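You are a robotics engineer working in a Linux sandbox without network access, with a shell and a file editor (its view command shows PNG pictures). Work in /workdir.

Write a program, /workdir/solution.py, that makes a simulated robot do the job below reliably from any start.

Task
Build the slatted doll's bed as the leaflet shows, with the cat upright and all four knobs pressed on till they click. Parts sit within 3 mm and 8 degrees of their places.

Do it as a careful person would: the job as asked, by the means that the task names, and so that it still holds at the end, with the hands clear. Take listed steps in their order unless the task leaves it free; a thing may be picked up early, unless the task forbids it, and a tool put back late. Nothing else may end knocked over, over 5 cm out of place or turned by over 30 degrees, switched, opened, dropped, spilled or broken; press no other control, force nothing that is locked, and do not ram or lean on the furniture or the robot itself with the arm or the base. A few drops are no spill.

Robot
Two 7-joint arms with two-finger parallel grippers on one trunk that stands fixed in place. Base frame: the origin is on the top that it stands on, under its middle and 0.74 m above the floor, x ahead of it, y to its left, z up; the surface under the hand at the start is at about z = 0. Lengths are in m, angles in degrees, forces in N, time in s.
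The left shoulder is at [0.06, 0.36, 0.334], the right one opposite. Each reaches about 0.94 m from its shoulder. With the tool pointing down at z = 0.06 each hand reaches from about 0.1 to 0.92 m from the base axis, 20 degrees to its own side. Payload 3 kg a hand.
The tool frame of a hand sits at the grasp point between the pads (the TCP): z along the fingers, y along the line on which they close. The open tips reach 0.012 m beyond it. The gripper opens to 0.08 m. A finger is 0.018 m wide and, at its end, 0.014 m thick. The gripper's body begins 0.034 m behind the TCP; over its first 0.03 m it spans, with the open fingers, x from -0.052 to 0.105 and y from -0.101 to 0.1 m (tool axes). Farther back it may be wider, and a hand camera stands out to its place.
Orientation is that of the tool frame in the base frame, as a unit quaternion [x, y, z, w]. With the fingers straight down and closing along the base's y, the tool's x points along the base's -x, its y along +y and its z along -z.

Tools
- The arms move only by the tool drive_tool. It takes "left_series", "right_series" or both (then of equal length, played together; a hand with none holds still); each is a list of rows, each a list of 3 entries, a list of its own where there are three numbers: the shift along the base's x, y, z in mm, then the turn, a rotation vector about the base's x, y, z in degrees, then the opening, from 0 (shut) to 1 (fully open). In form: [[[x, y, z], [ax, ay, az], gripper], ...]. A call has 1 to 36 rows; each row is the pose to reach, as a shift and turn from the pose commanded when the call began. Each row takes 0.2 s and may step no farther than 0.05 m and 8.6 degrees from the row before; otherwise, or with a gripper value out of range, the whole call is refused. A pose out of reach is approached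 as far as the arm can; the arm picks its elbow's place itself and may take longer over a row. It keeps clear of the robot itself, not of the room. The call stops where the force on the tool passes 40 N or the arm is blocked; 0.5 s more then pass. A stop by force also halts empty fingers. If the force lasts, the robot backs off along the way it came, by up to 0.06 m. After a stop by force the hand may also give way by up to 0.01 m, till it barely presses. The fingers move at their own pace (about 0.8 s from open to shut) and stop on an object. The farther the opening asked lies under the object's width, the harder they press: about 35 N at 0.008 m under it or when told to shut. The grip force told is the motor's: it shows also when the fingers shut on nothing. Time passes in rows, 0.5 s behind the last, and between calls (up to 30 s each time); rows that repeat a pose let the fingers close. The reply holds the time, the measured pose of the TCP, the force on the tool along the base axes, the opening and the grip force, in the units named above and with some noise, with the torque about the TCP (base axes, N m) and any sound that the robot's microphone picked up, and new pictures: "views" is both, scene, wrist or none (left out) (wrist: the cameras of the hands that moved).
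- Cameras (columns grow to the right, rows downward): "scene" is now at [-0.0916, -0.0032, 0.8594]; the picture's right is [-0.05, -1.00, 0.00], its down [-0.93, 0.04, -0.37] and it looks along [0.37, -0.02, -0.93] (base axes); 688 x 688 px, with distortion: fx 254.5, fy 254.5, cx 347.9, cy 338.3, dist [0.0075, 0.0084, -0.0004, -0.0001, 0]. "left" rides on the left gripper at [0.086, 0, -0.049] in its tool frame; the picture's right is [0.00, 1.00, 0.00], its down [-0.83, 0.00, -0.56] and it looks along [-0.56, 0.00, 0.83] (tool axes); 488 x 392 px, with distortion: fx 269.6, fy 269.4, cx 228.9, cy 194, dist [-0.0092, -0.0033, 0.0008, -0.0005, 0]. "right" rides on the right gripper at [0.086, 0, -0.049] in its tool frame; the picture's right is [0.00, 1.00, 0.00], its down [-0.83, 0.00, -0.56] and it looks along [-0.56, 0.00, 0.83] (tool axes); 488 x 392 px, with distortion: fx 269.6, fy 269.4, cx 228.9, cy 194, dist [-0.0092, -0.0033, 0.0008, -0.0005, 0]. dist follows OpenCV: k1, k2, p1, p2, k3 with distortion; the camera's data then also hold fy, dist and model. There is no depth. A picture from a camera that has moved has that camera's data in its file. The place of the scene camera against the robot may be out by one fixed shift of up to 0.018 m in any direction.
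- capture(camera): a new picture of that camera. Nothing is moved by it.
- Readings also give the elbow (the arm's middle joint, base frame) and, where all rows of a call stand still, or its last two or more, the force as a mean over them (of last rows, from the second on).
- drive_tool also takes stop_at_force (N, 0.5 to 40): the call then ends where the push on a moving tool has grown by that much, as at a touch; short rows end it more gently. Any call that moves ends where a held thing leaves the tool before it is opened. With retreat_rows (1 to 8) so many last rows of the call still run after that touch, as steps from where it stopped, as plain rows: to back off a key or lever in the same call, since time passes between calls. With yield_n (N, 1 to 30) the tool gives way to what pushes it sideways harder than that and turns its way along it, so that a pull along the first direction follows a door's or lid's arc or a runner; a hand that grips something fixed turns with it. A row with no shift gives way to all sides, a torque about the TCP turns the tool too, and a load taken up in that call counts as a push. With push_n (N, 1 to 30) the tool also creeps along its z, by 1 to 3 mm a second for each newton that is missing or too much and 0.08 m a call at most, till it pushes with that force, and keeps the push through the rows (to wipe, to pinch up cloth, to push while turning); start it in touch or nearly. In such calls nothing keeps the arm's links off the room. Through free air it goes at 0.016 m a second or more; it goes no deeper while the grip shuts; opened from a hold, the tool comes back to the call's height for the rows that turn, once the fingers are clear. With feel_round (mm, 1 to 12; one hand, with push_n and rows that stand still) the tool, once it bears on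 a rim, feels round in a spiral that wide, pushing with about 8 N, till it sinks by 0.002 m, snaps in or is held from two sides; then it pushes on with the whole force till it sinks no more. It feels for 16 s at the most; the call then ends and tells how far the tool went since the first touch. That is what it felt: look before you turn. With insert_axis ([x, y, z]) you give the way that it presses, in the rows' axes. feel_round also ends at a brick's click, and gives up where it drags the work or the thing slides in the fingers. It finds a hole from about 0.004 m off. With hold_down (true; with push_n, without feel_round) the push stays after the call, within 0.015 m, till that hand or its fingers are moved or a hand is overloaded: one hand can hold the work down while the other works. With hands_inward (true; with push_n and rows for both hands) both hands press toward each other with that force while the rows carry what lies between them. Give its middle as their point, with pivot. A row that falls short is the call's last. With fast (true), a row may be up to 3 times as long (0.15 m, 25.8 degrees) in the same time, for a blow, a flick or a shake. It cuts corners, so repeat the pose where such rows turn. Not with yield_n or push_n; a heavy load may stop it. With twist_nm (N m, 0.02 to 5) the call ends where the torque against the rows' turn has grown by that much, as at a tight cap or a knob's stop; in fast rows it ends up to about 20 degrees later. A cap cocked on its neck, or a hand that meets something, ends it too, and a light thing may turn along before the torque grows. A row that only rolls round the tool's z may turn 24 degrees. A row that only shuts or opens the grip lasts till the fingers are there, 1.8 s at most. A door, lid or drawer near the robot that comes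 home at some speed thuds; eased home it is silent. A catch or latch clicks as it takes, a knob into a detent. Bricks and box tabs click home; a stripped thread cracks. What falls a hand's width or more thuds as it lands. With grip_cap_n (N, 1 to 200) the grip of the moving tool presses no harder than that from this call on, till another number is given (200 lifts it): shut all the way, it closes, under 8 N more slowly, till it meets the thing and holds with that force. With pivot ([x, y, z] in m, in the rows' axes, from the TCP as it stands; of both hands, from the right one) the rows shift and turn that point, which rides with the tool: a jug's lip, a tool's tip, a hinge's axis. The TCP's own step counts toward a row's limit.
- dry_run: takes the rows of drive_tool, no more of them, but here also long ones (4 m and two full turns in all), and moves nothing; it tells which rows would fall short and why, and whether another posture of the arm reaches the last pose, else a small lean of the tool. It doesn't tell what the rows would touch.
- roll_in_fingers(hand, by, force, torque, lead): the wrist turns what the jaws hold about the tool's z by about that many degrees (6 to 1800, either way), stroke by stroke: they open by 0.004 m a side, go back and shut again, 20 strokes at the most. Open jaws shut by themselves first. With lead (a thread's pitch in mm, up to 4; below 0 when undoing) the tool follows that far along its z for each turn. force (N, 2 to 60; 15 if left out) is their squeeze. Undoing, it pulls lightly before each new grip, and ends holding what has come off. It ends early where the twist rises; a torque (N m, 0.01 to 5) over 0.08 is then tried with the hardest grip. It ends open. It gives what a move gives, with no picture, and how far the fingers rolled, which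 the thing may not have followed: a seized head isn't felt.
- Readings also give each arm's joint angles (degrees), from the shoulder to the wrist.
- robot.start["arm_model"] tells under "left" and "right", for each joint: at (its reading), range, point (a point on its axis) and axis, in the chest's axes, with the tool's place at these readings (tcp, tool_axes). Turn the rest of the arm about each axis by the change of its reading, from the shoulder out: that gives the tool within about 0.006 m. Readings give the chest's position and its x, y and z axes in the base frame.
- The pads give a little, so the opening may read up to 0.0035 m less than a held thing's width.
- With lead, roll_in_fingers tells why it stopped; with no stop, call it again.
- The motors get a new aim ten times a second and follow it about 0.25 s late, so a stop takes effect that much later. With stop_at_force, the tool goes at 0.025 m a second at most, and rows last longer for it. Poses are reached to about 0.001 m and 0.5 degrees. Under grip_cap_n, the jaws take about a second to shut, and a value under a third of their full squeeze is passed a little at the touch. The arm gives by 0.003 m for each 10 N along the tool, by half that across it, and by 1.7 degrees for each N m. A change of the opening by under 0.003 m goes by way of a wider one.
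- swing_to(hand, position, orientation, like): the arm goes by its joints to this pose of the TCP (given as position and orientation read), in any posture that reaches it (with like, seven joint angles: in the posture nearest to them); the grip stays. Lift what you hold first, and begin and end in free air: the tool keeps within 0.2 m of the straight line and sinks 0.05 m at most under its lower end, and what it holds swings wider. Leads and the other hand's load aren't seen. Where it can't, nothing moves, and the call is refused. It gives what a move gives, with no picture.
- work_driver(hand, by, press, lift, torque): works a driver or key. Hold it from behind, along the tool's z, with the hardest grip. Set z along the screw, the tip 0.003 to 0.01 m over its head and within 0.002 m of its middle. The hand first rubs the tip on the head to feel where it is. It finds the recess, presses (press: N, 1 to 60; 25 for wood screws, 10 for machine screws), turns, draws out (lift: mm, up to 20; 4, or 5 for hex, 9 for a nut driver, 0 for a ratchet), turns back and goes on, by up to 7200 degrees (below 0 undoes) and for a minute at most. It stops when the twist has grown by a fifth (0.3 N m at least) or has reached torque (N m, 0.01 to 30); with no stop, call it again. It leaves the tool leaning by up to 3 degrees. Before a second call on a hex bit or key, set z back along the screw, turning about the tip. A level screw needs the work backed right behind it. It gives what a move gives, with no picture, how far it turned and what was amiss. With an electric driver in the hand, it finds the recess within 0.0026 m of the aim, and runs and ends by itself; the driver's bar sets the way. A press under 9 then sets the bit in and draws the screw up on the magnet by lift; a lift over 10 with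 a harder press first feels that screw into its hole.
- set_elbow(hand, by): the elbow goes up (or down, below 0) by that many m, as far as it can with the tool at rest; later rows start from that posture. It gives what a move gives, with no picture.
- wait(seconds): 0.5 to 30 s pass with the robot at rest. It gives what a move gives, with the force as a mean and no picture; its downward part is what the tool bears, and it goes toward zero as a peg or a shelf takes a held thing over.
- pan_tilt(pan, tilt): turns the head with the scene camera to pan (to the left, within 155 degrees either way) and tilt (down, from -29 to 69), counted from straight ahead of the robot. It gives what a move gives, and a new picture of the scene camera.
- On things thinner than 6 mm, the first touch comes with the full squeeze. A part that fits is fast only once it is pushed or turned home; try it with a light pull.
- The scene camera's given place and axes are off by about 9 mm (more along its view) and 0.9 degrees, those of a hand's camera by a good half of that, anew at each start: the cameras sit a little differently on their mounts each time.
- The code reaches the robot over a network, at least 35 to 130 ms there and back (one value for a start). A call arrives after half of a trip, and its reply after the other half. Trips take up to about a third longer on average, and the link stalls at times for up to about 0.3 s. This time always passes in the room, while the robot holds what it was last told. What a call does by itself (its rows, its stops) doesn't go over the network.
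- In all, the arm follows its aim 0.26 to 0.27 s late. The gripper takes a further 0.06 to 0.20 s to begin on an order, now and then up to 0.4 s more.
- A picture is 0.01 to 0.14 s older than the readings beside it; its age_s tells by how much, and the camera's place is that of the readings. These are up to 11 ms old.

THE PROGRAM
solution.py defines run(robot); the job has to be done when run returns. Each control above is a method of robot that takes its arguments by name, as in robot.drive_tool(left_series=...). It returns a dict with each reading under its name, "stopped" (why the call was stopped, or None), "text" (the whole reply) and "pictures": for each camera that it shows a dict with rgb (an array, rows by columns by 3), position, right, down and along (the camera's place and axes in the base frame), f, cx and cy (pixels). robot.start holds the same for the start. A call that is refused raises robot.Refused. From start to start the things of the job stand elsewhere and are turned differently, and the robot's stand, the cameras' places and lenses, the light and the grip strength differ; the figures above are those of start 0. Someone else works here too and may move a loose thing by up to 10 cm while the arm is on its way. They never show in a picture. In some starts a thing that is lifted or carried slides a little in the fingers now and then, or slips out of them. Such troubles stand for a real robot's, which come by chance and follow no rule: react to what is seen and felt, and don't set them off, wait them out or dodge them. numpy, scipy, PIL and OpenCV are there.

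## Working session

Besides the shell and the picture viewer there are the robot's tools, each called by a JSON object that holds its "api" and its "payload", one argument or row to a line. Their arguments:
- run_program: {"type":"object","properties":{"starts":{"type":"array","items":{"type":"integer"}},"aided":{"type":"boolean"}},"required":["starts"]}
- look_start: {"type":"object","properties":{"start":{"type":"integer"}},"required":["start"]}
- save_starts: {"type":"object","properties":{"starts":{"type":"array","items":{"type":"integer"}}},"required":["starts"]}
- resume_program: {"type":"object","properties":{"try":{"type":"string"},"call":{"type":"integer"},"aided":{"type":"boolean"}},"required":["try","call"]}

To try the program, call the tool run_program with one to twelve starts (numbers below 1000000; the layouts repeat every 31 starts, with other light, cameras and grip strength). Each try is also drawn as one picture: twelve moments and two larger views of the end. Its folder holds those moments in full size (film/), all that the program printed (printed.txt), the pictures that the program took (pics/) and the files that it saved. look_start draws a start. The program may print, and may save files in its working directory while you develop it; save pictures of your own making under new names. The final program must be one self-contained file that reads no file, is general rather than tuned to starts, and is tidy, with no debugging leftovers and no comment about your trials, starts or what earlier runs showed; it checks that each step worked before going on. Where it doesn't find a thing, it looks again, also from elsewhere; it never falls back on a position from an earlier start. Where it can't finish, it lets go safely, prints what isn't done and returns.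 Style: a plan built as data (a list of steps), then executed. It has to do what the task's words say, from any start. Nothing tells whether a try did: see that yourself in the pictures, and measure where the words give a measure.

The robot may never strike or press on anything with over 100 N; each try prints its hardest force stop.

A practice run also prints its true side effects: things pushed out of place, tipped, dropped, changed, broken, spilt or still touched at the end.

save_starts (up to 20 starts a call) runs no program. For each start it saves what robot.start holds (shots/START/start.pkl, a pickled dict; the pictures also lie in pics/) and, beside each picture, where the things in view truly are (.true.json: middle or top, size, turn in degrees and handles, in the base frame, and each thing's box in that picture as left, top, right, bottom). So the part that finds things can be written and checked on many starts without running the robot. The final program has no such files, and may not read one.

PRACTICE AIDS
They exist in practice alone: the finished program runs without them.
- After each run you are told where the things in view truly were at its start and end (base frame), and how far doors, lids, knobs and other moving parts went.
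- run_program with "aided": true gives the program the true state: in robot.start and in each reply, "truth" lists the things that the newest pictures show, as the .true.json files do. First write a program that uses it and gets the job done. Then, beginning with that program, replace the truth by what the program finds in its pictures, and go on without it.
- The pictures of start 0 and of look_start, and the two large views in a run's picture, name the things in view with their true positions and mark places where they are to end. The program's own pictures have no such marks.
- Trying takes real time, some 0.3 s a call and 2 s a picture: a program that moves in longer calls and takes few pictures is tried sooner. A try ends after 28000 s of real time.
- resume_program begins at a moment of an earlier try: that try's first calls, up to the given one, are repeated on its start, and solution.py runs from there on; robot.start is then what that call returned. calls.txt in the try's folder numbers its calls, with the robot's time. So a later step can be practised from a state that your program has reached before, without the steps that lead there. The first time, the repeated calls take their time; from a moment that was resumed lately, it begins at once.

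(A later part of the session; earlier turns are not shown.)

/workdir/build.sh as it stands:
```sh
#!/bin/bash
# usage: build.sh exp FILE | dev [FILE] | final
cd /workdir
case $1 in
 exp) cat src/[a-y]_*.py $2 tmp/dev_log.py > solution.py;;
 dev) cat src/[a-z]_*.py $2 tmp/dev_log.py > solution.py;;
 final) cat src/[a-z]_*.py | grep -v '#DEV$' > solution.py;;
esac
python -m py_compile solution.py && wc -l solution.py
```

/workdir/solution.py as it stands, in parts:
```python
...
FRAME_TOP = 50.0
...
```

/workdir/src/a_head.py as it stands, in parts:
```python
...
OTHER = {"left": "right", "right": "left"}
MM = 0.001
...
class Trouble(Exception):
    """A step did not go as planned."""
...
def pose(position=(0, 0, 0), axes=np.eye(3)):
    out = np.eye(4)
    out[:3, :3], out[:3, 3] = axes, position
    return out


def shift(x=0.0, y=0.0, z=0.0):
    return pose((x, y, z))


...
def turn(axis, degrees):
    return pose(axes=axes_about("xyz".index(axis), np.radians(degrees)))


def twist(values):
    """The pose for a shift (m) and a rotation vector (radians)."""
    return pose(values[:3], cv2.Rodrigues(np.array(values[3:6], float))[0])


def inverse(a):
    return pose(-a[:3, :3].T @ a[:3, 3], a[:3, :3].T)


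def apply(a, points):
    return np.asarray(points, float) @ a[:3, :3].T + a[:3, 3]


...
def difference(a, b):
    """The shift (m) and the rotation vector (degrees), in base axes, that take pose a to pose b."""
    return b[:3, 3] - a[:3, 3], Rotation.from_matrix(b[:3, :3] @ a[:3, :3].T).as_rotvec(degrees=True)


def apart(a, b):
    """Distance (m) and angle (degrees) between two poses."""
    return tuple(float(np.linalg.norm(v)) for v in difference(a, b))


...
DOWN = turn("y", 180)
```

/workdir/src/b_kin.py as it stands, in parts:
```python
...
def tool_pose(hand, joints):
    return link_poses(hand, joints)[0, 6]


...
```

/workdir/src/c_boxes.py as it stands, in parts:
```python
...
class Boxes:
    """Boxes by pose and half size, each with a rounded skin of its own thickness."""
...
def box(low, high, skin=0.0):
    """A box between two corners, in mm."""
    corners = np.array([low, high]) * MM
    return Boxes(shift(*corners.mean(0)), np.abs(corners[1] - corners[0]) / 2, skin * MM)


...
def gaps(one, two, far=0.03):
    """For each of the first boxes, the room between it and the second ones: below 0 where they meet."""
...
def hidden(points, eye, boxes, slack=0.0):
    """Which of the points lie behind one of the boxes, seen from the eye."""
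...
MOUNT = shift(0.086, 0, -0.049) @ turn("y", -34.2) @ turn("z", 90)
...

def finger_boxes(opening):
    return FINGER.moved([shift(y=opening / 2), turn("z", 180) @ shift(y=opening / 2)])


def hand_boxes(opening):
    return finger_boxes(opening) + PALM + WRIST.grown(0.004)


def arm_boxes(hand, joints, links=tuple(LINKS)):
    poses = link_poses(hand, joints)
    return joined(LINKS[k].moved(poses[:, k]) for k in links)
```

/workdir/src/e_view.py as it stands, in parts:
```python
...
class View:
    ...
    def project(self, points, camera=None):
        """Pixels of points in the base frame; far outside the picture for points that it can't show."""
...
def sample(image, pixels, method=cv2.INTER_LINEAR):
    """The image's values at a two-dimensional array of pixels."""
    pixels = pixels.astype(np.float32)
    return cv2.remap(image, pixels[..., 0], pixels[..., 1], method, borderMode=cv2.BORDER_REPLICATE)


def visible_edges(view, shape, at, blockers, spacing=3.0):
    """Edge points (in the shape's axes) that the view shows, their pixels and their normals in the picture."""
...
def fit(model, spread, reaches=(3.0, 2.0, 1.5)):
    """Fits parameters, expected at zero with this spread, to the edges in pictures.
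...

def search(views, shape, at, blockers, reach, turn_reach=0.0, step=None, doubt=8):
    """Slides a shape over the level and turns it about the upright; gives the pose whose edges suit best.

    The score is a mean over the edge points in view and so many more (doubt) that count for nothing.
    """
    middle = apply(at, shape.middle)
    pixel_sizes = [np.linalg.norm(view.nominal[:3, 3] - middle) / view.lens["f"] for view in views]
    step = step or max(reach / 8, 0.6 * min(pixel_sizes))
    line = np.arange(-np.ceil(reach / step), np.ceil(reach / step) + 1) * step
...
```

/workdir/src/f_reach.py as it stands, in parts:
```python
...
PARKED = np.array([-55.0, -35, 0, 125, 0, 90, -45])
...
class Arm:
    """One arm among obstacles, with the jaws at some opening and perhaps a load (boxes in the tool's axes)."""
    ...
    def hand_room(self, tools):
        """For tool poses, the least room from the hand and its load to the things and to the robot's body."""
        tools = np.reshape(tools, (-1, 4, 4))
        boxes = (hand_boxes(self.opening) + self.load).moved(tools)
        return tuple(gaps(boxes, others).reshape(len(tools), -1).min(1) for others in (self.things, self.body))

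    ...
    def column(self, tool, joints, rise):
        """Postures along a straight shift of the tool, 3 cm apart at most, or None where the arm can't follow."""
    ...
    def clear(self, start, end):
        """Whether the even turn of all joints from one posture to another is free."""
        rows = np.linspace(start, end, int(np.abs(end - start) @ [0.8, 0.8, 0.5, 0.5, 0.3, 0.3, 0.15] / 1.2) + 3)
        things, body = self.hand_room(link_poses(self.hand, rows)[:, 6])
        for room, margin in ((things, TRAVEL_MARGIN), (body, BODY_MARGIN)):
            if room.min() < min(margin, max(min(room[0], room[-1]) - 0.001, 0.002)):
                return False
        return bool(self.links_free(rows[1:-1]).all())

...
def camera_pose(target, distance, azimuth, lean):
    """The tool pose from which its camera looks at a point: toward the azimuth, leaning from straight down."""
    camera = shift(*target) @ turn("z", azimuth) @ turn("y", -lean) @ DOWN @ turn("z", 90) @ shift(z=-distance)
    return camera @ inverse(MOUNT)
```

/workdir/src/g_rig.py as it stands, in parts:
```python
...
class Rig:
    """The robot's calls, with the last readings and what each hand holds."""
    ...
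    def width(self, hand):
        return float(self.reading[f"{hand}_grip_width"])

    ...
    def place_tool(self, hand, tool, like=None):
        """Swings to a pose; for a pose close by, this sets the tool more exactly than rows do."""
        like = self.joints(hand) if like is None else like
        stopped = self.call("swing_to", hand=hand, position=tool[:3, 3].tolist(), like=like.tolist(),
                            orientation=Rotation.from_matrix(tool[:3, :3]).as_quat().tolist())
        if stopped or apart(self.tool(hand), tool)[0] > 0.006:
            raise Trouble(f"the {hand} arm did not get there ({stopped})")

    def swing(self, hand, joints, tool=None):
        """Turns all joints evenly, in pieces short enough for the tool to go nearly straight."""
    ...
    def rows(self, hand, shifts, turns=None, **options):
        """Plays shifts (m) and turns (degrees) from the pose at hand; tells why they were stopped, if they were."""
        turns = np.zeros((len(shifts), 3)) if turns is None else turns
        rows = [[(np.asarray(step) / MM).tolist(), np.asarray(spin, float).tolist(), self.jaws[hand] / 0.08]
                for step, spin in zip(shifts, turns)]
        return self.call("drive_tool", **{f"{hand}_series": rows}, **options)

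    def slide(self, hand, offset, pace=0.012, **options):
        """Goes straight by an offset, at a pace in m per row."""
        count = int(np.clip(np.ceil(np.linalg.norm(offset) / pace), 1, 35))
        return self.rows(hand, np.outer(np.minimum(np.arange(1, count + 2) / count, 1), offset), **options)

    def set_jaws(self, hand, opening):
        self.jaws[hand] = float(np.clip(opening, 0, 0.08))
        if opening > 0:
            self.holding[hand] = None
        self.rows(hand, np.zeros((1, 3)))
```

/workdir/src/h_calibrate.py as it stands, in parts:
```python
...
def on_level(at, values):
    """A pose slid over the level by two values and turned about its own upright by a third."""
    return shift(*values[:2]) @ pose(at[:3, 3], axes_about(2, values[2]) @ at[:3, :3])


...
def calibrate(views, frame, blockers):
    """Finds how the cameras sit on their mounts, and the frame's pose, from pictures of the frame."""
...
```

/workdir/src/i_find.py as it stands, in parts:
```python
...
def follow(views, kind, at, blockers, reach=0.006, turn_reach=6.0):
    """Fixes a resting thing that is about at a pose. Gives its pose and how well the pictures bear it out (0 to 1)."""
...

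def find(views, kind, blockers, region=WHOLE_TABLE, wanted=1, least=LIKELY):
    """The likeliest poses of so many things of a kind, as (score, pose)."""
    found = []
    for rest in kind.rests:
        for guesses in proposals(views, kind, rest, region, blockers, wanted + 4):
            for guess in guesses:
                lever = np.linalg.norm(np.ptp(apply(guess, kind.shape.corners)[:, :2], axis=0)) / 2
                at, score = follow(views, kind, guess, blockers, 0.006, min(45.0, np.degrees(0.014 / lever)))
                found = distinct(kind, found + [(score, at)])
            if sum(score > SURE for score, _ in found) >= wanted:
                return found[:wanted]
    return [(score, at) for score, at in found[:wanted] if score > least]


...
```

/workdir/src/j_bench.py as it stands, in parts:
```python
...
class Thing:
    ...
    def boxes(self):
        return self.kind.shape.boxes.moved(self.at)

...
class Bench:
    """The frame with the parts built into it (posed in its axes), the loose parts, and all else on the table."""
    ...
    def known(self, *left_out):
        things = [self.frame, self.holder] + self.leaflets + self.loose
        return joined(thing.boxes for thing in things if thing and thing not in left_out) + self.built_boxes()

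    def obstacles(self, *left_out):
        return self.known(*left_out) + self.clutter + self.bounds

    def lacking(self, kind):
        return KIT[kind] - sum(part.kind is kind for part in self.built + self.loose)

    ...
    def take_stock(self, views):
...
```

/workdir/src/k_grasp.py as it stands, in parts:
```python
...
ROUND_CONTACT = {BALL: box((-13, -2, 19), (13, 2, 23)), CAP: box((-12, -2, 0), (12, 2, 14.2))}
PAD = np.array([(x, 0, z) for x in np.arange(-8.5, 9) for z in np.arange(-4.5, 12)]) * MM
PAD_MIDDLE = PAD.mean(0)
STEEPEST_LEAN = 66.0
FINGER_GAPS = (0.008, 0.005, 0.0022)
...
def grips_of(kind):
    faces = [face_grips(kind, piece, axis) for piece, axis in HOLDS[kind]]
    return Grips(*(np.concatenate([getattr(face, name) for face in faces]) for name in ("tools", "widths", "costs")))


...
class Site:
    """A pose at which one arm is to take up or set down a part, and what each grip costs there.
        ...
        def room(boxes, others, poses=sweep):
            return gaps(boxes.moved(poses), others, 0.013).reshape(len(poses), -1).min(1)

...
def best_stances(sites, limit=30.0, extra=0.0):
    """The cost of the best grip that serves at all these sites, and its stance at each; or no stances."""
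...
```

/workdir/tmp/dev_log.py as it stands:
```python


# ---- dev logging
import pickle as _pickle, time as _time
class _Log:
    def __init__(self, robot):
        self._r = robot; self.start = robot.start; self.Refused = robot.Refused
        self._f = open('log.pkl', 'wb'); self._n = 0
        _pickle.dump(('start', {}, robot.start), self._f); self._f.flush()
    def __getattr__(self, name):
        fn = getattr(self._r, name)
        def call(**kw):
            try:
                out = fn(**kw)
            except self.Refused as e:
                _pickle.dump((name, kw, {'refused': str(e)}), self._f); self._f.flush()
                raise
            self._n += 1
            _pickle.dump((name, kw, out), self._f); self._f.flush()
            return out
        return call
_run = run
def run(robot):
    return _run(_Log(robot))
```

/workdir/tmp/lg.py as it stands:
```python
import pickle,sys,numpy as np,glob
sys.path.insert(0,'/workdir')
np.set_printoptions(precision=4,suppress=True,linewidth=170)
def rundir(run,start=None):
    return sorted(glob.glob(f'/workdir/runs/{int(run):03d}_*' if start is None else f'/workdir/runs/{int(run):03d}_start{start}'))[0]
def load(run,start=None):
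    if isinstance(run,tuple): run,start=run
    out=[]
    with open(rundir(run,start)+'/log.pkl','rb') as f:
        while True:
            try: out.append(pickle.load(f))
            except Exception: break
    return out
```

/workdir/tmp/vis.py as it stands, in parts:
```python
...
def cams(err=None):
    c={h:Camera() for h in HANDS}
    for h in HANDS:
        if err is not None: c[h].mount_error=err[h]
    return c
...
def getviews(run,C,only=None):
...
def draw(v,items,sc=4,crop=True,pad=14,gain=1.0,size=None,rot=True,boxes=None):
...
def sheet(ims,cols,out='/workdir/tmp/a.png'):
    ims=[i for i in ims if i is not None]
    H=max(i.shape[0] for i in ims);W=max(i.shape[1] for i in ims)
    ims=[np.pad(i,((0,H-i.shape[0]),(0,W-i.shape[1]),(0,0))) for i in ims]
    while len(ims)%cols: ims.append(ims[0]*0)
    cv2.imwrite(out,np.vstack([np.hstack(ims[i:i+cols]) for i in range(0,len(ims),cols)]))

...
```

```bash
cd /workdir && python - <<'E'
p='src/e_view.py'; s=open(p).read()
a=s.index('def search(')
s=s[:a]+'''def search(views, shape, at, blockers, reach, turn_reach=0.0, step=None, doubt=8, plane=None):
    """Slides and turns a shape in the x-y plane of a pose, by default the level; gives the pose that suits best.

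    The score is a mean over the edge points in view and so many more (doubt) that count for nothing.
    """
    plane = shift(*apply(at, shape.middle)) if plane is None else plane
    pixel_sizes = [np.linalg.norm(view.nominal[:3, 3] - plane[:3, 3]) / view.lens["f"] for view in views]
    step = step or max(reach / 8, 0.6 * min(pixel_sizes))
    line = np.arange(-np.ceil(reach / step), np.ceil(reach / step) + 1) * step
    slides = np.stack(np.meshgrid(line, line), -1).reshape(-1, 2)
    lever = np.linalg.norm(apply(inverse(plane) @ at, shape.corners)[:, :2], axis=1).max()
    count = int(np.ceil(np.radians(turn_reach) * lever / (1.5 * step)))
    turned = [plane @ turn("z", angle) @ inverse(plane) @ at for angle in np.linspace(-turn_reach, turn_reach, 2 * count + 1)]
    total, counts = np.zeros((len(turned), len(slides))), np.full((len(turned), 1), doubt)
    for view, pixel in zip(views, pixel_sizes):
        field = None
        for k, candidate in enumerate(turned):
            points, pixels, normals = visible_edges(view, shape, candidate, blockers, max(2, shape.radius / pixel / 16))
            if not len(points):
                continue
            if field is None:
                field = cv2.GaussianBlur(view.edge_field, (0, 0), max(0.3, 0.5 * step / pixel))
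            world = apply(candidate, points)
            slopes = np.stack([view.project(world + 1e-3 * e) - pixels for e in plane[:3, :2].T], 1) / 1e-3
            doubled = np.stack([normals[:, 0] ** 2 - normals[:, 1] ** 2, 2 * normals[:, 0] * normals[:, 1]], 1)
            total[k] += np.einsum("psk,pk->s", sample(field, pixels[:, None] + slides @ slopes), np.float32(doubled))
            counts[k] += len(points)
    i, j = np.unravel_index((total / counts).argmax(), total.shape)
    return shift(*plane[:3, :2] @ slides[j]) @ turned[i], float(total[i, j] / counts[i, 0])
'''
open(p,'w').write(s)
p='src/f_reach.py'; s=open(p).read()
s=s.replace("max(min(room[0], room[-1]) - 0.001, 0.002)","max(0.7 * min(room[0], room[-1]), 0.002)")
open(p,'w').write(s)
p='src/i_find.py'; s=open(p).read()
s=s.replace('''def find(views, kind''','''def track_frame(views, at, blockers):
    """The frame's pose from close by, where it was last seen or a few millimetres off; and how sure that is."""
    def fitted(start, reaches):
        values, _, agreement = fit(lambda v: [(view, view.camera, FRAME.shape, on_level(start, v), blockers)
                                              for view in views], [0.002, 0.002, 0.005], reaches)
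        return on_level(start, values), agreement

    found = fitted(at, (4.0, 2.5, 1.5))
    if found[1] < 0.8:
        slid = search(views, FRAME.shape, at, blockers, 0.009, 4.0)[0]
        found = max(found, fitted(slid, (3.0, 2.0, 1.5)), key=lambda item: item[1])
    return found


def track_held(view, kind, at, blockers):
    """The pose of a part between the pads, which may have slid or turned there; and how sure that is."""
    pads = view.tool @ shift(*PAD_MIDDLE) @ turn("x", 90)

    def fitted(start, reaches):
        def moved(values):
            return pads @ twist(values) @ inverse(pads) @ start

        spread = [0.002, 0.002, 0.0002, 0.002, 0.002, 0.003 if kind is CAP else 0.03]
        values, _, agreement = fit(lambda v: [(view, view.camera, kind.shape, moved(v), blockers)], spread, reaches)
        return moved(values), agreement

    found = fitted(at, (4.0, 2.5, 1.5))
    if found[1] < 0.75:
        for reach, turn_reach in ((0.012, 16.0), (0.003, 3.0)):
            at = search([view], kind.shape, at, blockers, reach, turn_reach, plane=pads)[0]
        found = max(found, fitted(at, (3.0, 2.0, 1.5)), key=lambda item: item[1])
    return found


def find(views, kind''')
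open(p,'w').write(s)
p='src/k_grasp.py'; s=open(p).read()
pad='''PAD = np.array([(x, 0, z) for x in np.arange(-8.5, 9) for z in np.arange(-4.5, 12)]) * MM
PAD_MIDDLE = PAD.mean(0)
'''
s=s.replace(pad,''); open(p,'w').write(s)
p='src/c_boxes.py'; s=open(p).read()
s=s.replace("\n\n\ndef finger_boxes","\n"+pad+"\n\ndef finger_boxes"); open(p,'w').write(s)
E
cat > src/l_eyes.py <<'E'


# ---------------------------------------------------------------- moving about and looking

SURVEY = {"left": ((0.37, 0.1, 0, 15), (0.37, 0.4, 0, 15), (0.37, 0.7, 0, 15),
                   (0.28, 0.85, 180, 22), (0.28, 0.55, 180, 22), (0.28, 0.25, 180, 22)),
          "right": ((0.37, -0.5, 0, 15), (0.37, -0.2, 0, 15),
                    (0.28, -0.05, 180, 22), (0.28, -0.35, 180, 22), (0.28, -0.62, 180, 22))}
UNSEEN = box((-400, -2000, 0), (1200, 2000, 150)) + box((500, -2000, 0), (1200, 2000, 290))


class Mover:
    """Takes the arms about among what is known, one at a time, and looks at things."""

    def __init__(self, robot):
        self.rig, self.bench = Rig(robot), Bench()
        self.held = dict.fromkeys(HANDS)
        self.bench.clutter = UNSEEN

    def load(self, hand):
        return self.held[hand].boxes if self.held[hand] else Boxes()

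    def arm(self, hand):
        other = OTHER[hand]
        return Arm(hand, self.bench.obstacles(), self.rig.boxes(other) + self.load(other).moved(self.rig.tool(other)),
                   self.rig.width(hand), self.load(hand))

    def lone_arm(self, hand, *left_out):
        """The arm as it will stand once the other is parked."""
        other = OTHER[hand]
        parked = arm_boxes(other, PARKED) + hand_boxes(0.08).moved(tool_pose(other, PARKED))
        return Arm(hand, self.bench.obstacles(*left_out), parked, self.rig.width(hand), self.load(hand))

    def is_parked(self, hand):
        return np.abs(self.rig.joints(hand) - PARKED).max() < 8

    def travel(self, hand, joints, tool=None):
        way = self.arm(hand).way(self.rig.joints(hand), joints)
        if way is None:
            raise Trouble(f"there is no free way for the {hand} arm")
        for posture in way[:-1]:
            self.rig.swing(hand, posture)
        self.rig.swing(hand, joints, tool)

    def park(self, hand):
        if not self.is_parked(hand):
            self.travel(hand, PARKED)

    def look(self, hand, target, distance, azimuth=None, lean=15.0, leeway=50.0):
        """A picture of a point from about such a place, or from the next best that the arm gets to; or None."""
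        arm, options = self.lone_arm(hand), []
        turns = np.arange(-180, 180, 30.0) if azimuth is None else np.arange(-leeway, leeway + 1, 25.0)
        for turned, leaned, farther in itertools.product(turns, (0, 12, -12, 25), (0, 0.05, 0.11)):
            tool = camera_pose(target, distance + farther, (azimuth or 0) + turned, lean + leaned)
            cost = (azimuth is not None) * abs(turned) / 20 + abs(leaned) / 10 + farther / 0.03
            options.append((cost, tool))
        costs, tools = (np.array(values) for values in zip(*options))
        free = np.minimum(*arm.hand_room(tools)) > 0.018
        blockers = arm.body + self.bench.known()[gaps(self.bench.known(), Boxes(shift(*target), (0, 0, 0))) > 0.004]
        ranked = []
        for cost, tool in sorted(zip(costs[free], tools[free]), key=lambda item: item[0]):
            if len(ranked) >= 4 and cost > sorted(item[0] for item in ranked)[1]:
                break
            joints, effort = arm.posture(tool)
            if joints is not None and not hidden(np.array([target]), (tool @ MOUNT)[:3, 3], blockers)[0]:
                ranked.append((cost + effort + np.abs(joints - self.rig.joints(hand)).max() / 90, joints))
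        for _, joints in sorted(ranked, key=lambda item: item[0])[:4]:
            try:
                self.park(OTHER[hand])
                self.travel(hand, joints)
                return self.rig.view(hand)
            except Dropped:
                raise
            except Trouble as trouble:
                print("  look:", trouble)  #DEV
                continue
        return None

    def survey(self):
        """Looks the whole table over, calibrates both cameras on the frame, and takes stock of the parts."""
        rig, bench = self.rig, self.bench
        for hand in HANDS:
            rig.slide(hand, (0, 0, max(0.001, 0.37 - rig.tool(hand)[2, 3])), 0.04)
        views = [self.look(hand, (x, y, 0), 0.42 / np.cos(np.radians(lean)), azimuth, lean)
                 for hand in HANDS for x, y, azimuth, lean in SURVEY[hand]]
        views = [view for view in views if view]
        found = find(views, FRAME, Boxes(), least=0.2)
        if not found:
            raise Trouble("the frame is nowhere to be seen")
        frame = calibrate(views, found[0][1], Boxes())[0]
        middle = apply(frame, (0, 0, FRAME_TOP * MM))
        close = [self.look(hand, middle, distance, azimuth, lean) for hand in HANDS[::-1]
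                 for azimuth, distance, lean in ((0, 0.25, 12), (90, 0.21, 28), (180, 0.25, 12), (270, 0.21, 28))]
        views += [view for view in close if view]
        frame, agreement = calibrate(views, frame, Boxes())
        print("calibrated", round(agreement, 2), sum(view is not None for view in close), rig.reading["t"])  #DEV
        bench.frame = Thing(FRAME, frame)
        bench.take_stock(views)
E
cat > src/m_build.py <<'E'


# ---------------------------------------------------------------- taking parts up and building them in

ENTRY, HOVER = 0.0025, 0.012


class Guesswork:
    """Where a hole may really lie, about the place where it is thought to be, given the tries that missed it."""

    def __init__(self):
        line = np.arange(-30, 31) * 0.1 * MM
        self.spots = np.stack(np.meshgrid(line, line, indexing="ij"), -1)
        self.odds = (1 + (self.spots ** 2).sum(-1) / (0.9 * MM) ** 2) ** -2.5

    def missed(self, spot):
        self.odds *= 1 - 0.9 * (np.linalg.norm(self.spots - spot, axis=-1) < 0.55 * MM)

    def best(self):
        odds = ndimage.gaussian_filter(self.odds, 3.5)
        return self.spots[np.unravel_index(odds.argmax(), odds.shape)]


class Builder(Mover):
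    def choose(self, step):
        """The part for a step and one arm's stances at it and at its seat; parts that would get shut in go first."""
        bench, grips, options = self.bench, grips_of(step.kind), []
        parts = [part for part in bench.loose if part.kind is step.kind]
        for hand in HANDS:
            seat = Site(self.lone_arm(hand), step.kind, bench.frame.at @ step.seat, grips, step.depth + HOVER)
            for part in parts:
                cost, stances = best_stances([Site(self.lone_arm(hand, part), step.kind, part.at, grips, 0.04), seat])
                near = gaps(part.boxes, bench.frame.boxes, 0.1).min()
                if stances:
                    options.append((cost + self.is_parked(hand) + 120 * near, part, *stances))
        if not options:
            raise Trouble("no hand can both take the part and reach its seat")
        return min(options, key=lambda option: option[0])[1:]

    def go_above(self, stance):
        self.park(OTHER[stance.hand])
        self.travel(stance.hand, stance.column[-1], shift(z=stance.rise) @ stance.at @ stance.grip)

    def take(self, part, stance):
        """Looks at a part once more from just above, grips it and lifts it."""
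        rig, hand = self.rig, stance.hand
        if not 0 <= rig.jaws[hand] - stance.opening < 0.001:
            rig.set_jaws(hand, stance.opening)
        self.go_above(stance)
        at, score = follow([rig.view(hand)], part.kind, stance.at, self.bench.known(part), 0.005, 4.0)
        print("  seen %.2f" % score, (at - stance.at)[:2, 3].round(4) / MM, round(apart(at, stance.at)[1], 1), end="")  #DEV
        if score < 0.3:
            raise Trouble("the part is not where it was")
        part.at, tool = at, at @ stance.grip
        rig.place_tool(hand, shift(z=stance.rise) @ tool)
        stopped = rig.slide(hand, tool[:3, 3] - rig.tool(hand)[:3, 3], 0.005, stop_at_force=8)
        if stopped or apart(rig.tool(hand), tool)[0] > 0.003:
            rig.slide(hand, (0, 0, tool[2, 3] + stance.rise - rig.tool(hand)[2, 3]))
            raise Trouble(f"the hand did not get down to the part ({stopped})")
        rig.set_jaws(hand, 0)
        if not -0.0036 < rig.width(hand) - stance.width < 0.002:
            rig.set_jaws(hand, stance.opening)
            rig.slide(hand, (0, 0, stance.rise))
            raise Trouble("the fingers did not close on the part")
        rig.holding[hand] = rig.width(hand)
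        self.bench.loose.remove(part)
        self.held[hand] = Thing(part.kind, squared(inverse(rig.tool(hand)) @ at, stance.grip))
        rig.slide(hand, (0, 0, stance.rise))

    def sight(self, hand):
        """Measures the held part and the frame in one picture."""
        bench, held, view = self.bench, self.held[hand], self.rig.view(hand)
        at, held_score = track_held(view, held.kind, view.tool @ held.at, bench.known())
        change = difference(held.at, inverse(view.tool) @ at)  #DEV
        if held_score > 0.5:
            held.at = inverse(view.tool) @ at
        frame, score = track_frame([view], bench.frame.at, bench.known(bench.frame) + held.boxes.moved(view.tool))
        print(" | held %.2f" % held_score, (change[0] / MM).round(1), change[1].round(1), "frame %.2f" % score, ((frame - bench.frame.at)[:2, 3] / MM).round(1), round(apart(frame, bench.frame.at)[1], 2), end="")  #DEV
        if score < 0.55:
            raise Trouble("the frame is not where it was")
        bench.frame.at = frame

    def insert(self, hand, step, turned):
        """Lowers the held part into its seat, feeling for the way in where it lands beside it."""
        rig, held = self.rig, self.held[hand]
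        for _ in range(3):
            self.sight(hand)
            seat, hole = self.bench.frame.at @ turned, Guesswork()
            rig.place_tool(hand, shift(z=step.depth + ENTRY + 0.003) @ seat @ inverse(held.at))

            def off():
                return (rig.tool(hand) @ held.at - seat)[:3, 3]

            rig.slide(hand, np.array([0, 0, step.depth + ENTRY]) - off(), 0.002)
            for _ in range(5):
                aside, way = np.append(hole.best() - off()[:2], 0), off()[2] + 0.002
                rig.rows(hand, [aside - (0, 0, drop) for drop in np.linspace(0, way, min(36, int(way / MM) + 2))],
                         stop_at_force=5)
                print(" >", (off() / MM).round(1), end="")  #DEV
                if off()[2] < (0.006 if step.kind.alike == ROUND else 0.002):
                    return
                hole.missed(off()[:2])
                rig.slide(hand, (0, 0, 0.003), 0.002)
            rig.slide(hand, (0, 0, step.depth + HOVER - off()[2]), 0.005)
        raise Trouble("the part would not go in")

    def press_on(self, hand):
        rig = self.rig
        z = rig.tool(hand)[2, 3]  #DEV
        stopped = rig.slide(hand, (0, 0, -0.016), 0.0007, stop_at_force=28)
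        print(" press", round((rig.tool(hand)[2, 3] - z) / MM, 1), stopped, rig.reading[f"{hand}_ft_force"], [line for line in rig.reading["text"].splitlines() if "heard" in line], end="")  #DEV

    def build(self, step):
        rig, bench = self.rig, self.bench
        part, source, target = self.choose(step)
        hand, turned = source.hand, inverse(bench.frame.at) @ target.at
        print(step, hand, "t", round(rig.reading["t"]))  #DEV
        self.take(part, source)
        self.go_above(target)
        self.insert(hand, step, turned)
        if step.kind.alike == ROUND:
            self.press_on(hand)
        rig.set_jaws(hand, target.opening)
        self.held[hand] = None
        top = apply(bench.frame.at @ turned, step.kind.shape.corners)[:, 2].max()
        rig.slide(hand, (0, 0, top + 0.035 - rig.tool(hand)[2, 3]))
        view = rig.view(hand)
        at = bench.frame.at @ turned
        values, _, agreement = fit(lambda v: [(view, view.camera, step.kind.shape, shift(*v) @ at, bench.known())], [0.002] * 3, (4, 2.5, 1.5))
        print(" | check %.2f" % agreement, (values / MM).round(1))  #DEV
        bench.built.append(Thing(step.kind, step.seat))


def squared(at, grip):
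    """A part's pose in the tool's axes after the pads have centred it and turned it square to them."""
    closing = at[:3, :3] @ grip[:3, 1]
    pad = apply(at @ grip, PAD_MIDDLE)
    square = Rotation.align_vectors([(0, 1, 0)], [closing])[0].as_matrix()
    return shift(pad[0], 0, pad[2]) @ pose(axes=square) @ shift(*-pad) @ at
E
cat > tmp/r1.py <<'E'


def run(robot):
    np.set_printoptions(suppress=True)
    b = Builder(robot)
    b.survey()
    print({k.name: b.bench.lacking(k) for k in KIT if b.bench.lacking(k)})
    for step in PLAN:
        try:
            b.build(step)
        except Trouble as e:
            print('\nTROUBLE', step, repr(e)); break
    print('t', b.rig.reading['t'])
E
./build.sh dev tmp/r1.py
```

```text
1655 solution.py
```

{"api": "run_program", "payload": {
  "starts": [0,4]
}}

```text
start 0: the program ran to its end; ended at 139 s after 75 calls; force stops 0; side effects: none; picture: runs/016_start0/film.png
truly, at the start (base frame, m): doll bed frame middle [0.315, 0.071, 0.025], turned -93.0 degrees; bed lath middle [0.301, -0.094, 0.006], turned -90.0 degrees; bed lath middle [0.286, -0.163, 0.006], turned -95.0 degrees; bed lath middle [0.305, -0.217, 0.006], turned -90.0 degrees; bed lath middle [0.129, -0.014, 0.006], turned 0.0 degrees; bed lath middle [0.146, -0.214, 0.006], turned 174.0 degrees; headboard slat middle [0.346, 0.407, 0.06], turned -85.0 degrees; headboard slat middle [0.35, 0.356, 0.06], turned -85.0 degrees; headboard slat middle [0.354, 0.304, 0.06], turned -85.0 degrees; headboard slat middle [0.358, 0.252, 0.06], turned -85.0 degrees; footboard panel middle [0.29, 0.327, 0.04], turned -85.0 degrees; tall bed post middle [0.407, 0.412, 0.069], turned -85.0 degrees; tall bed post middle [0.412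, 0.361, 0.069], turned -85.0 degrees; head rail middle [0.425, -0.178, 0.008], turned -170.0 degrees; short bed post middle [0.474, 0.4, 0.043], turned -10.0 degrees; short bed post middle [0.187, 0.266, 0.043], turned -83.0 degrees
truly, at the end (base frame, m): doll bed frame middle [0.315, 0.071, 0.025], turned -93.0 degrees; bed lath middle [0.319, 0.151, 0.05], turned -93.0 degrees; bed lath middle [0.268, -0.095, 0.006], turned -97.0 degrees; bed lath middle [0.305, -0.217, 0.006], turned -90.0 degrees; bed lath middle [0.129, -0.014, 0.006], turned 0.0 degrees; bed lath middle [0.146, -0.214, 0.006], turned 174.0 degrees; footboard panel middle [0.29, 0.327, 0.04], turned -85.0 degrees; head rail middle [0.425, -0.178, 0.008], turned -170.0 degrees; short bed post middle [0.187, 0.266, 0.043], turned -83.0 degrees; foot rail middle [0.494, -0.35, 0.008], turned -2.0 degrees; flat knob middle [0.571, -0.154, 0.009], turned -101.0 degrees; flat knob middle [0.363, -0.272, 0.009], turned -165.0 degrees; bamboo tile middle [0.297, -0.43, 0.015], turned -91.0 degrees; half tile middle [0.245, -0.43, 0.015], turned -90.0 degrees; bamboo tile middle [0.349, -0.43, 0.015], turned -85.0 degrees; half tile middle [0.401, -0.43, 0.015], turned -85.0 degrees
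calibrated 0.96 8 81.6
{}
lath at (-80, 0) right t 82
  seen 0.60 [-0.9 -0.5] 0.0 | held 0.81 [-0.6 -0.  -0.3] [-0.  -0.2  0.1] frame 0.92 [-0.  -0.4] 0.01 > [1.4 0.6 2.3] > [-0.2  0.1 -0.2] | check 0.95 [ 0.6 -0.9 -3.8]
lath at (-40, 0) left t 127
  seen 0.03 [-2.8 -4.8] 4.3
TROUBLE lath at (-40, 0) Trouble('the part is not where it was')
t 139.2

start 4: the program ran to its end; ended at 148 s after 83 calls; force stops 0; side effects: none; picture: runs/016_start4/film.png
truly, at the start (base frame, m): doll bed frame middle [0.329, -0.045, 0.025], turned -92.0 degrees; bed lath middle [0.307, -0.255, 0.006], turned -88.0 degrees; bed lath middle [0.299, -0.337, 0.006], turned 93.0 degrees; bed lath middle [0.083, -0.19, 0.006], turned -32.0 degrees; bed lath middle [0.31, -0.478, 0.006], turned 89.0 degrees; bed lath middle [0.315, -0.403, 0.006], turned -84.0 degrees; headboard slat middle [0.257, 0.356, 0.06], turned -98.0 degrees; headboard slat middle [0.251, 0.304, 0.06], turned -98.0 degrees; headboard slat middle [0.244, 0.253, 0.06], turned -98.0 degrees; headboard slat middle [0.237, 0.201, 0.06], turned -98.0 degrees; footboard panel middle [0.186, 0.289, 0.04], turned -98.0 degrees; tall bed post middle [0.319, 0.348, 0.069], turned -98.0 degrees; tall bed post middle [0.312, 0.296, 0.069], turned -98.0 degrees; head rail middle [0.434, -0.324, 0.008], turned -10.0 degrees; short bed post middle [0.483, 0.314, 0.043], turned 42.0 degrees; short bed post middle [0.207, 0.14, 0.043], turned -154.0 degrees
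truly, at the end (base frame, m): doll bed frame middle [0.328, -0.045, 0.025], turned -92.0 degrees; bed lath middle [0.325, -0.124, 0.05], turned -92.0 degrees; bed lath middle [0.299, -0.337, 0.006], turned 93.0 degrees; bed lath middle [0.327, -0.085, 0.05], turned 88.0 degrees; bed lath middle [0.31, -0.478, 0.006], turned 89.0 degrees; bed lath middle [0.315, -0.403, 0.006], turned -84.0 degrees; headboard slat middle [0.257, 0.356, 0.06], turned -98.0 degrees; headboard slat middle [0.251, 0.304, 0.06], turned -98.0 degrees; headboard slat middle [0.244, 0.253, 0.06], turned -98.0 degrees; headboard slat middle [0.237, 0.201, 0.06], turned -98.0 degrees; footboard panel middle [0.186, 0.289, 0.04], turned -98.0 degrees; tall bed post middle [0.319, 0.348, 0.069], turned -98.0 degrees; tall bed post middle [0.312, 0.296, 0.069], turned -98.0 degrees; head rail middle [0.434, -0.324, 0.008], turned -10.0 degrees; short bed post middle [0.483, 0.314, 0.043], turned 42.0 degrees; short bed post middle [0.207, 0.14, 0.043], turned -154.0 degrees
calibrated 0.85 8 85.3
{}
lath at (-80, 0) left t 85
  seen 0.62 [1.4 0.1] 0.1 | held 0.81 [-0.2 -0.   2.4] [-0.  -0.4  0.1] frame 0.78 [0.3 0.4] 0.0 > [ 0.1 -0.2 -0. ] | check 0.95 [-0.  -0.2 -3.8]
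lath at (-40, 0) left t 121
  seen 0.66 [ 0.2 -0.4] 0.2 | held 0.92 [-0.2 -0.   2.7] [ 0.  -0.3  0.1] frame 0.76 [-0.2 -0.1] 0.11 > [ 0.5  0.1 -1. ] | check 0.95 [ 1.  -0.1 -4. ]
lath at (0, 0) left t 146

TROUBLE lath at (0, 0) Trouble('swing_to was refused: it found no way there; nothing moved')
t 148.1
```

```bash
cd /workdir/tmp && cat > tl.py <<'E'
# timeline: tl.py run start [from to]
from lg import *
L=load(int(sys.argv[1]),int(sys.argv[2])); a=int(sys.argv[3]) if len(sys.argv)>3 else 0; b=int(sys.argv[4]) if len(sys.argv)>4 else None
last=None;n=0
for i,(name,kw,r) in enumerate(L):
    if 'refused' not in r and name!='start': n+=1
    if i in range(len(L))[a:b]:
        h=kw.get('hand') or kw.get('camera') or ('left' if 'left_series' in kw else 'right')
        if 'refused' in r: print(i,name,h,'REFUSED',r['refused'],np.round(kw.get('position',0),3),np.round(kw.get('like',0)))
        elif name=='capture': print(i,n,'capture',h)
        else: print(i,n,name[:5],h[0],r['t'],np.round(r[h+'_position'],4),np.round(r[h+'_joint angles']).astype(int),'w',r[h+'_grip_width'],'F',r[h+'_ft_force'],(r['stopped'] or '')[:30],[l for l in r['text'].splitlines() if l.startswith('heard')] or '')
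E
python tl.py 16 4 -14; python - <<'E'
from vis import *
C=cams(); V=getviews((16,4),C); print([(v.call,v.name[0]) for v in V])
S=V[:19]; F=find(S[:11],FRAME,Boxes(),least=.2)[0][1]; F,a=calibrate(S[:11],F,Boxes()); print(a,[C[h].mount_error*1e3 for h in HANDS]); F,a=calibrate(S,F,Boxes()); print(a,[C[h].mount_error*1e3 for h in HANDS])
print(pickle.load(open('cal.pkl','rb'))[4][1])
sheet([draw(v,[(FRAME.shape,F)],sc=2,crop=False,size=640,gain=1.2) for v in (V[12],V[15],V[17],V[20],V[21],V[23])],3)
E
```

```text
70 70 drive l 131.1 [ 0.0845 -0.1909  0.0179] [ 88  34   0 125   1  22 -35] w 0.0361 F [0.2, 0.5, 0.5]  
71 71 drive l 132.4 [ 0.0845 -0.1909  0.0179] [ 88  34   0 125   1  22 -35] w 0.0189 F [0.4, 0.7, -0.6]  
72 72 drive l 134.0 [ 0.0842 -0.1911  0.0571] [ 88  28   0 126   0  26 -35] w 0.0189 F [0.6, -0.2, -0.1]  
73 73 swing l 137.1 [ 0.3272 -0.0844  0.146 ] [ 61  12  -2 134   1  34  56] w 0.0189 F [0.7, 0.1, 0.6]  
74 74 swing l 138.2 [ 0.3268 -0.0844  0.0865] [ 61  20  -2 134   1  26  56] w 0.0189 F [-0.2, -0.8, -0.9]  
75 75 capture left
76 76 swing l 139.4 [ 0.3272 -0.0845  0.0763] [ 61  22  -1 133   1  25  56] w 0.0189 F [-0.6, 0.6, -0.2]  
77 77 drive l 140.6 [ 0.3261 -0.0843  0.0724] [ 61  22  -1 133   1  24  56] w 0.0189 F [0.2, 0.3, -0.2]  
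78 78 drive l 143.5 [ 0.3273 -0.0843  0.0636] [ 60  24  -1 133   2  23  56] w 0.0189 F [0.7, -0.2, -1.1]  
79 79 drive l 144.6 [ 0.3274 -0.0843  0.0636] [ 60  24  -1 133   2  23  56] w 0.0249 F [0.6, -0.2, 0.5]  
80 80 drive l 146.0 [ 0.3262 -0.0844  0.091 ] [ 60  20  -1 134   1  27  56] w 0.0249 F [0.4, 0.6, 0.0]  
81 81 capture left
82 82 drive l 148.1 [ 0.3263 -0.0844  0.0908] [ 60  20  -1 134   1  27  56] w 0.0359 F [-0.1, 0.0, 0.0]  
83 swing_to left REFUSED it found no way there; nothing moved [ 0.299 -0.336  0.057] [  72.   54.   -1.   77.    1.   49. -106.]
[(5, 'l'), (7, 'l'), (9, 'l'), (11, 'l'), (13, 'l'), (15, 'l'), (18, 'r'), (20, 'r'), (22, 'r'), (24, 'r'), (26, 'r'), (29, 'r'), (31, 'r'), (33, 'r'), (35, 'r'), (42, 'l'), (44, 'l'), (46, 'l'), (48, 'l'), (51, 'l'), (58, 'l'), (64, 'l'), (68, 'l'), (75, 'l'), (81, 'l')]
0.8991621732711792 [array([ 2.0586, -0.3663,  8.3022, -4.1887,  6.5435,  4.4802]), array([ 1.2599,  0.7651,  4.8001, -8.0138, -1.7557,  0.3832])]
0.8467183709144592 [array([ 1.8742, -0.8229,  8.4605, -5.2728,  6.7387,  5.229 ]), array([  1.5354,  -0.3918,   4.3135, -11.0304,  -2.4261,  -0.3303])]
{'left': array([ 0.0014, -0.0007,  0.0083, -0.0046,  0.0083,  0.0043]), 'right': array([ 0.001 , -0.0004,  0.0042, -0.0108, -0.0008, -0.0006]), 'scene': array([0., 0., 0., 0., 0., 0.])}
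```

View /workdir/tmp/a.png

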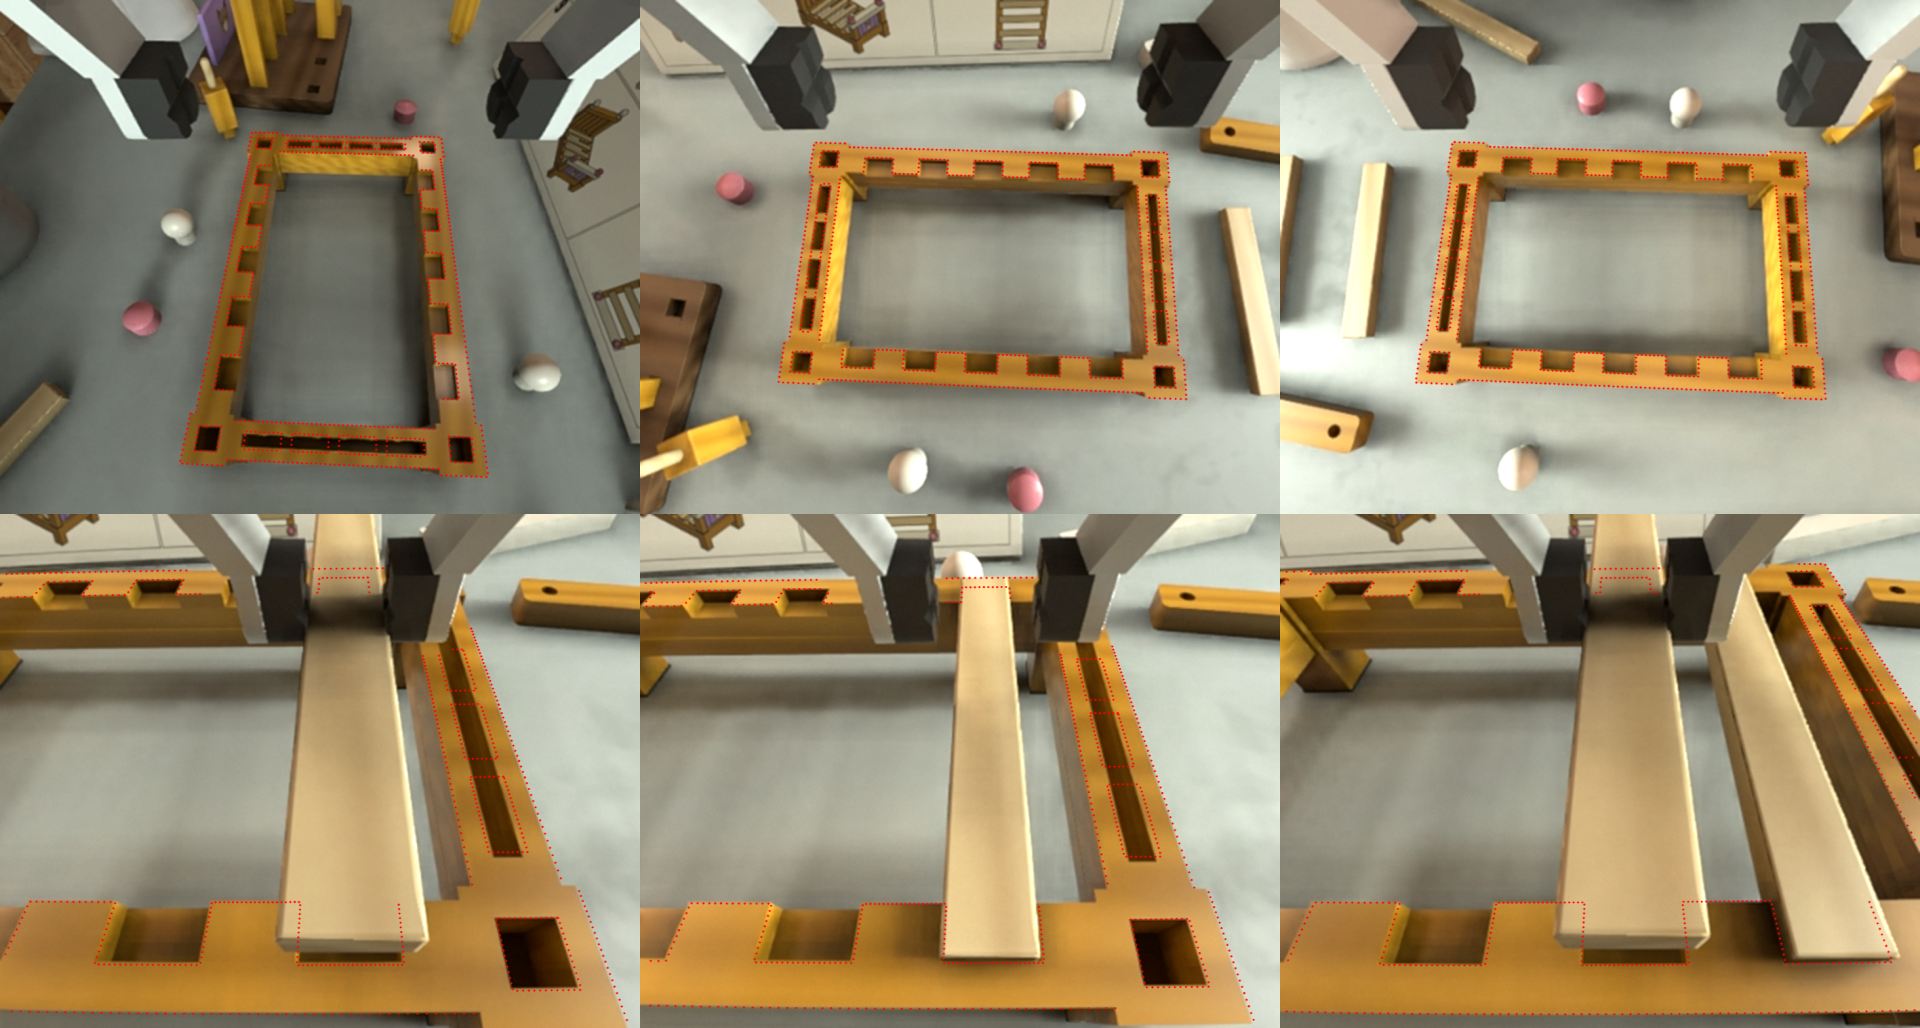

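```bash
cd /workdir && cat > tmp/e1.py <<'E'


def run(robot):
    m = Mover(robot); rig = m.rig
    for h in HANDS: rig.slide(h, (0, 0, max(0.001, 0.37 - rig.tool(h)[2, 3])), 0.04)
    m.park('right')
    h = 'left'
    def sw(q, tag):
        t = rig.reading['t']
        try: rig.place_tool(h, tool_pose(h, q), np.array(q, float)); print(tag, 'ok', round(rig.reading['t'] - t, 1), np.abs(rig.joints(h) - q).max().round(1)); return True
        except Trouble as e: print(tag, str(e)[-45:]); return False
    arm = Arm(h, Boxes(), Boxes())
    def at(x, y, z, q7):
        best = None
        for yaw in range(0, 360, 10):
            q = arm.posture(shift(x, y, z) @ turn('z', yaw) @ DOWN)[0]
            if q is not None and (best is None or abs(q[6] - q7) < abs(best[6] - q7)): best = q
        return best
    A = at(.326, -.084, .23, 56)
    sw(A, 'A')
    for z, q7 in ((.2, -106), (.2, 56), (.2, -20)):
        B = at(.299, -.336, z, q7)
        d, r = difference(rig.tool(h), tool_pose(h, B))
        out = robot.dry_run(left_series=[[(d / MM).tolist(), r.tolist(), 1.0]]); print(out['text'][:400], [k for k in out if k != 'text'][:8])
        sw(B, f'B{z},{q7}'); sw(A, 'A')
    for x in (.4, .36, .33, .3, .27, .24):
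        sw(at(x, -.336, .2, -20), f'x{x}')
    sw(A, 'A')
    for x in (.26, .22, .19, .16, .13, .1):
        sw(at(x, 0, .2, -20), f'mast{x}')
E
./build.sh dev tmp/e1.py
```

```text
1672 solution.py
```

{"api": "run_program", "payload": {
  "starts": [4]
}}

```text
start 4: the program ran to its end; ended at 28 s after 26 calls; force stops 0; side effects: none; picture: runs/017_start4/film.png
truly, at the start (base frame, m): doll bed frame middle [0.329, -0.045, 0.025], turned -92.0 degrees; bed lath middle [0.307, -0.255, 0.006], turned -88.0 degrees; bed lath middle [0.299, -0.337, 0.006], turned 93.0 degrees; bed lath middle [0.083, -0.19, 0.006], turned -32.0 degrees; bed lath middle [0.31, -0.478, 0.006], turned 89.0 degrees; bed lath middle [0.315, -0.403, 0.006], turned -84.0 degrees; headboard slat middle [0.257, 0.356, 0.06], turned -98.0 degrees; headboard slat middle [0.251, 0.304, 0.06], turned -98.0 degrees; headboard slat middle [0.244, 0.253, 0.06], turned -98.0 degrees; headboard slat middle [0.237, 0.201, 0.06], turned -98.0 degrees; footboard panel middle [0.186, 0.289, 0.04], turned -98.0 degrees; tall bed post middle [0.319, 0.348, 0.069], turned -98.0 degrees; tall bed post middle [0.312, 0.296, 0.069], turned -98.0 degrees; head rail middle [0.434, -0.324, 0.008], turned -10.0 degrees; short bed post middle [0.483, 0.314, 0.043], turned 42.0 degrees; short bed post middle [0.207, 0.14, 0.043], turned -154.0 degrees
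truly, at the end (base frame, m): doll bed frame middle [0.329, -0.045, 0.025], turned -92.0 degrees; bed lath middle [0.307, -0.255, 0.006], turned -88.0 degrees; bed lath middle [0.299, -0.337, 0.006], turned 93.0 degrees; bed lath middle [0.083, -0.19, 0.006], turned -32.0 degrees; bed lath middle [0.31, -0.478, 0.006], turned 89.0 degrees; bed lath middle [0.315, -0.403, 0.006], turned -84.0 degrees; headboard slat middle [0.257, 0.356, 0.06], turned -98.0 degrees; headboard slat middle [0.251, 0.304, 0.06], turned -98.0 degrees; headboard slat middle [0.244, 0.253, 0.06], turned -98.0 degrees; footboard panel middle [0.186, 0.289, 0.04], turned -98.0 degrees; tall bed post middle [0.319, 0.348, 0.069], turned -98.0 degrees; tall bed post middle [0.312, 0.296, 0.069], turned -98.0 degrees; head rail middle [0.434, -0.324, 0.008], turned -10.0 degrees; short bed post middle [0.483, 0.314, 0.043], turned 42.0 degrees; foot rail middle [0.555, -0.276, 0.008], turned -160.0 degrees; ball knob middle [0.468, -0.117, 0.017], turned -94.0 degrees
A ok 2.5 15.6
left hand would fall short: row 1 (row 1: the arm would meet the robot's body; short by 0.133 m and 94.0 degrees; another posture of the arm reaches the last pose) ['stopped', 'left hand would fall short', 'pictures']
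B0.2,-106 refused: it found no way there; nothing moved
A ok 1.6 15.6
every row is in reach ['stopped', 'every row is in reach', 'pictures']
B0.2,56 refused: it found no way there; nothing moved
A ok 1.6 15.6
every row is in reach ['stopped', 'every row is in reach', 'pictures']
B0.2,-20 refused: it found no way there; nothing moved
A ok 1.6 15.6
x0.4 ok 3.0 1.8
x0.36 ok 1.2 0.5
x0.33 refused: it found no way there; nothing moved
x0.3 refused: it found no way there; nothing moved
x0.27 refused: it found no way there; nothing moved
x0.24 refused: it found no way there; nothing moved
A ok 3.6 0.4
mast0.26 ok 2.7 1.6
mast0.22 ok 1.1 0.5
mast0.19 ok 1.2 1.8
mast0.16 ok 1.0 0.5
mast0.13 ok 1.1 0.4
mast0.1 ok 1.1 2.2
```

```bash
cd /workdir && cat > tmp/e1.py <<'E'


def run(robot):
    m = Mover(robot); rig = m.rig
    for h in HANDS: rig.slide(h, (0, 0, max(0.001, 0.37 - rig.tool(h)[2, 3])), 0.04)
    h = 'left'; rnd = np.random.default_rng(int(robot.start['left_position'][0] * 1e4))
    for park in ([-55.0, -35, 0, 125, 0, 90, -45], [-100, -20, 0, 100, 0, 90, -45], [-55, -10, 0, 20, 0, 90, -45]):
        m.park(h)
        try: m.travel('right', np.array(park, float))
        except Trouble as e: print('park', e); continue
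        n = ok = 0
        while n < 70:
            tool = shift(rnd.uniform(.05, .42), rnd.uniform(-.5, -.1), rnd.uniform(.19, .36)) @ turn('z', rnd.uniform(0, 360)) @ turn('y', rnd.choice([0, 0, 15, 30, -15, -30])) @ DOWN
            arm = m.arm(h); q = arm.posture(tool)[0]
            if q is None or min(r.min() for r in arm.hand_room(tool)) < .015 or not arm.clear(rig.joints(h), q): continue
            n += 1
            try: rig.place_tool(h, tool, q); ok += 1
            except Trouble as e: pass
        print(park, ok, n)
E
./build.sh dev tmp/e1.py
```

```text
1661 solution.py
```

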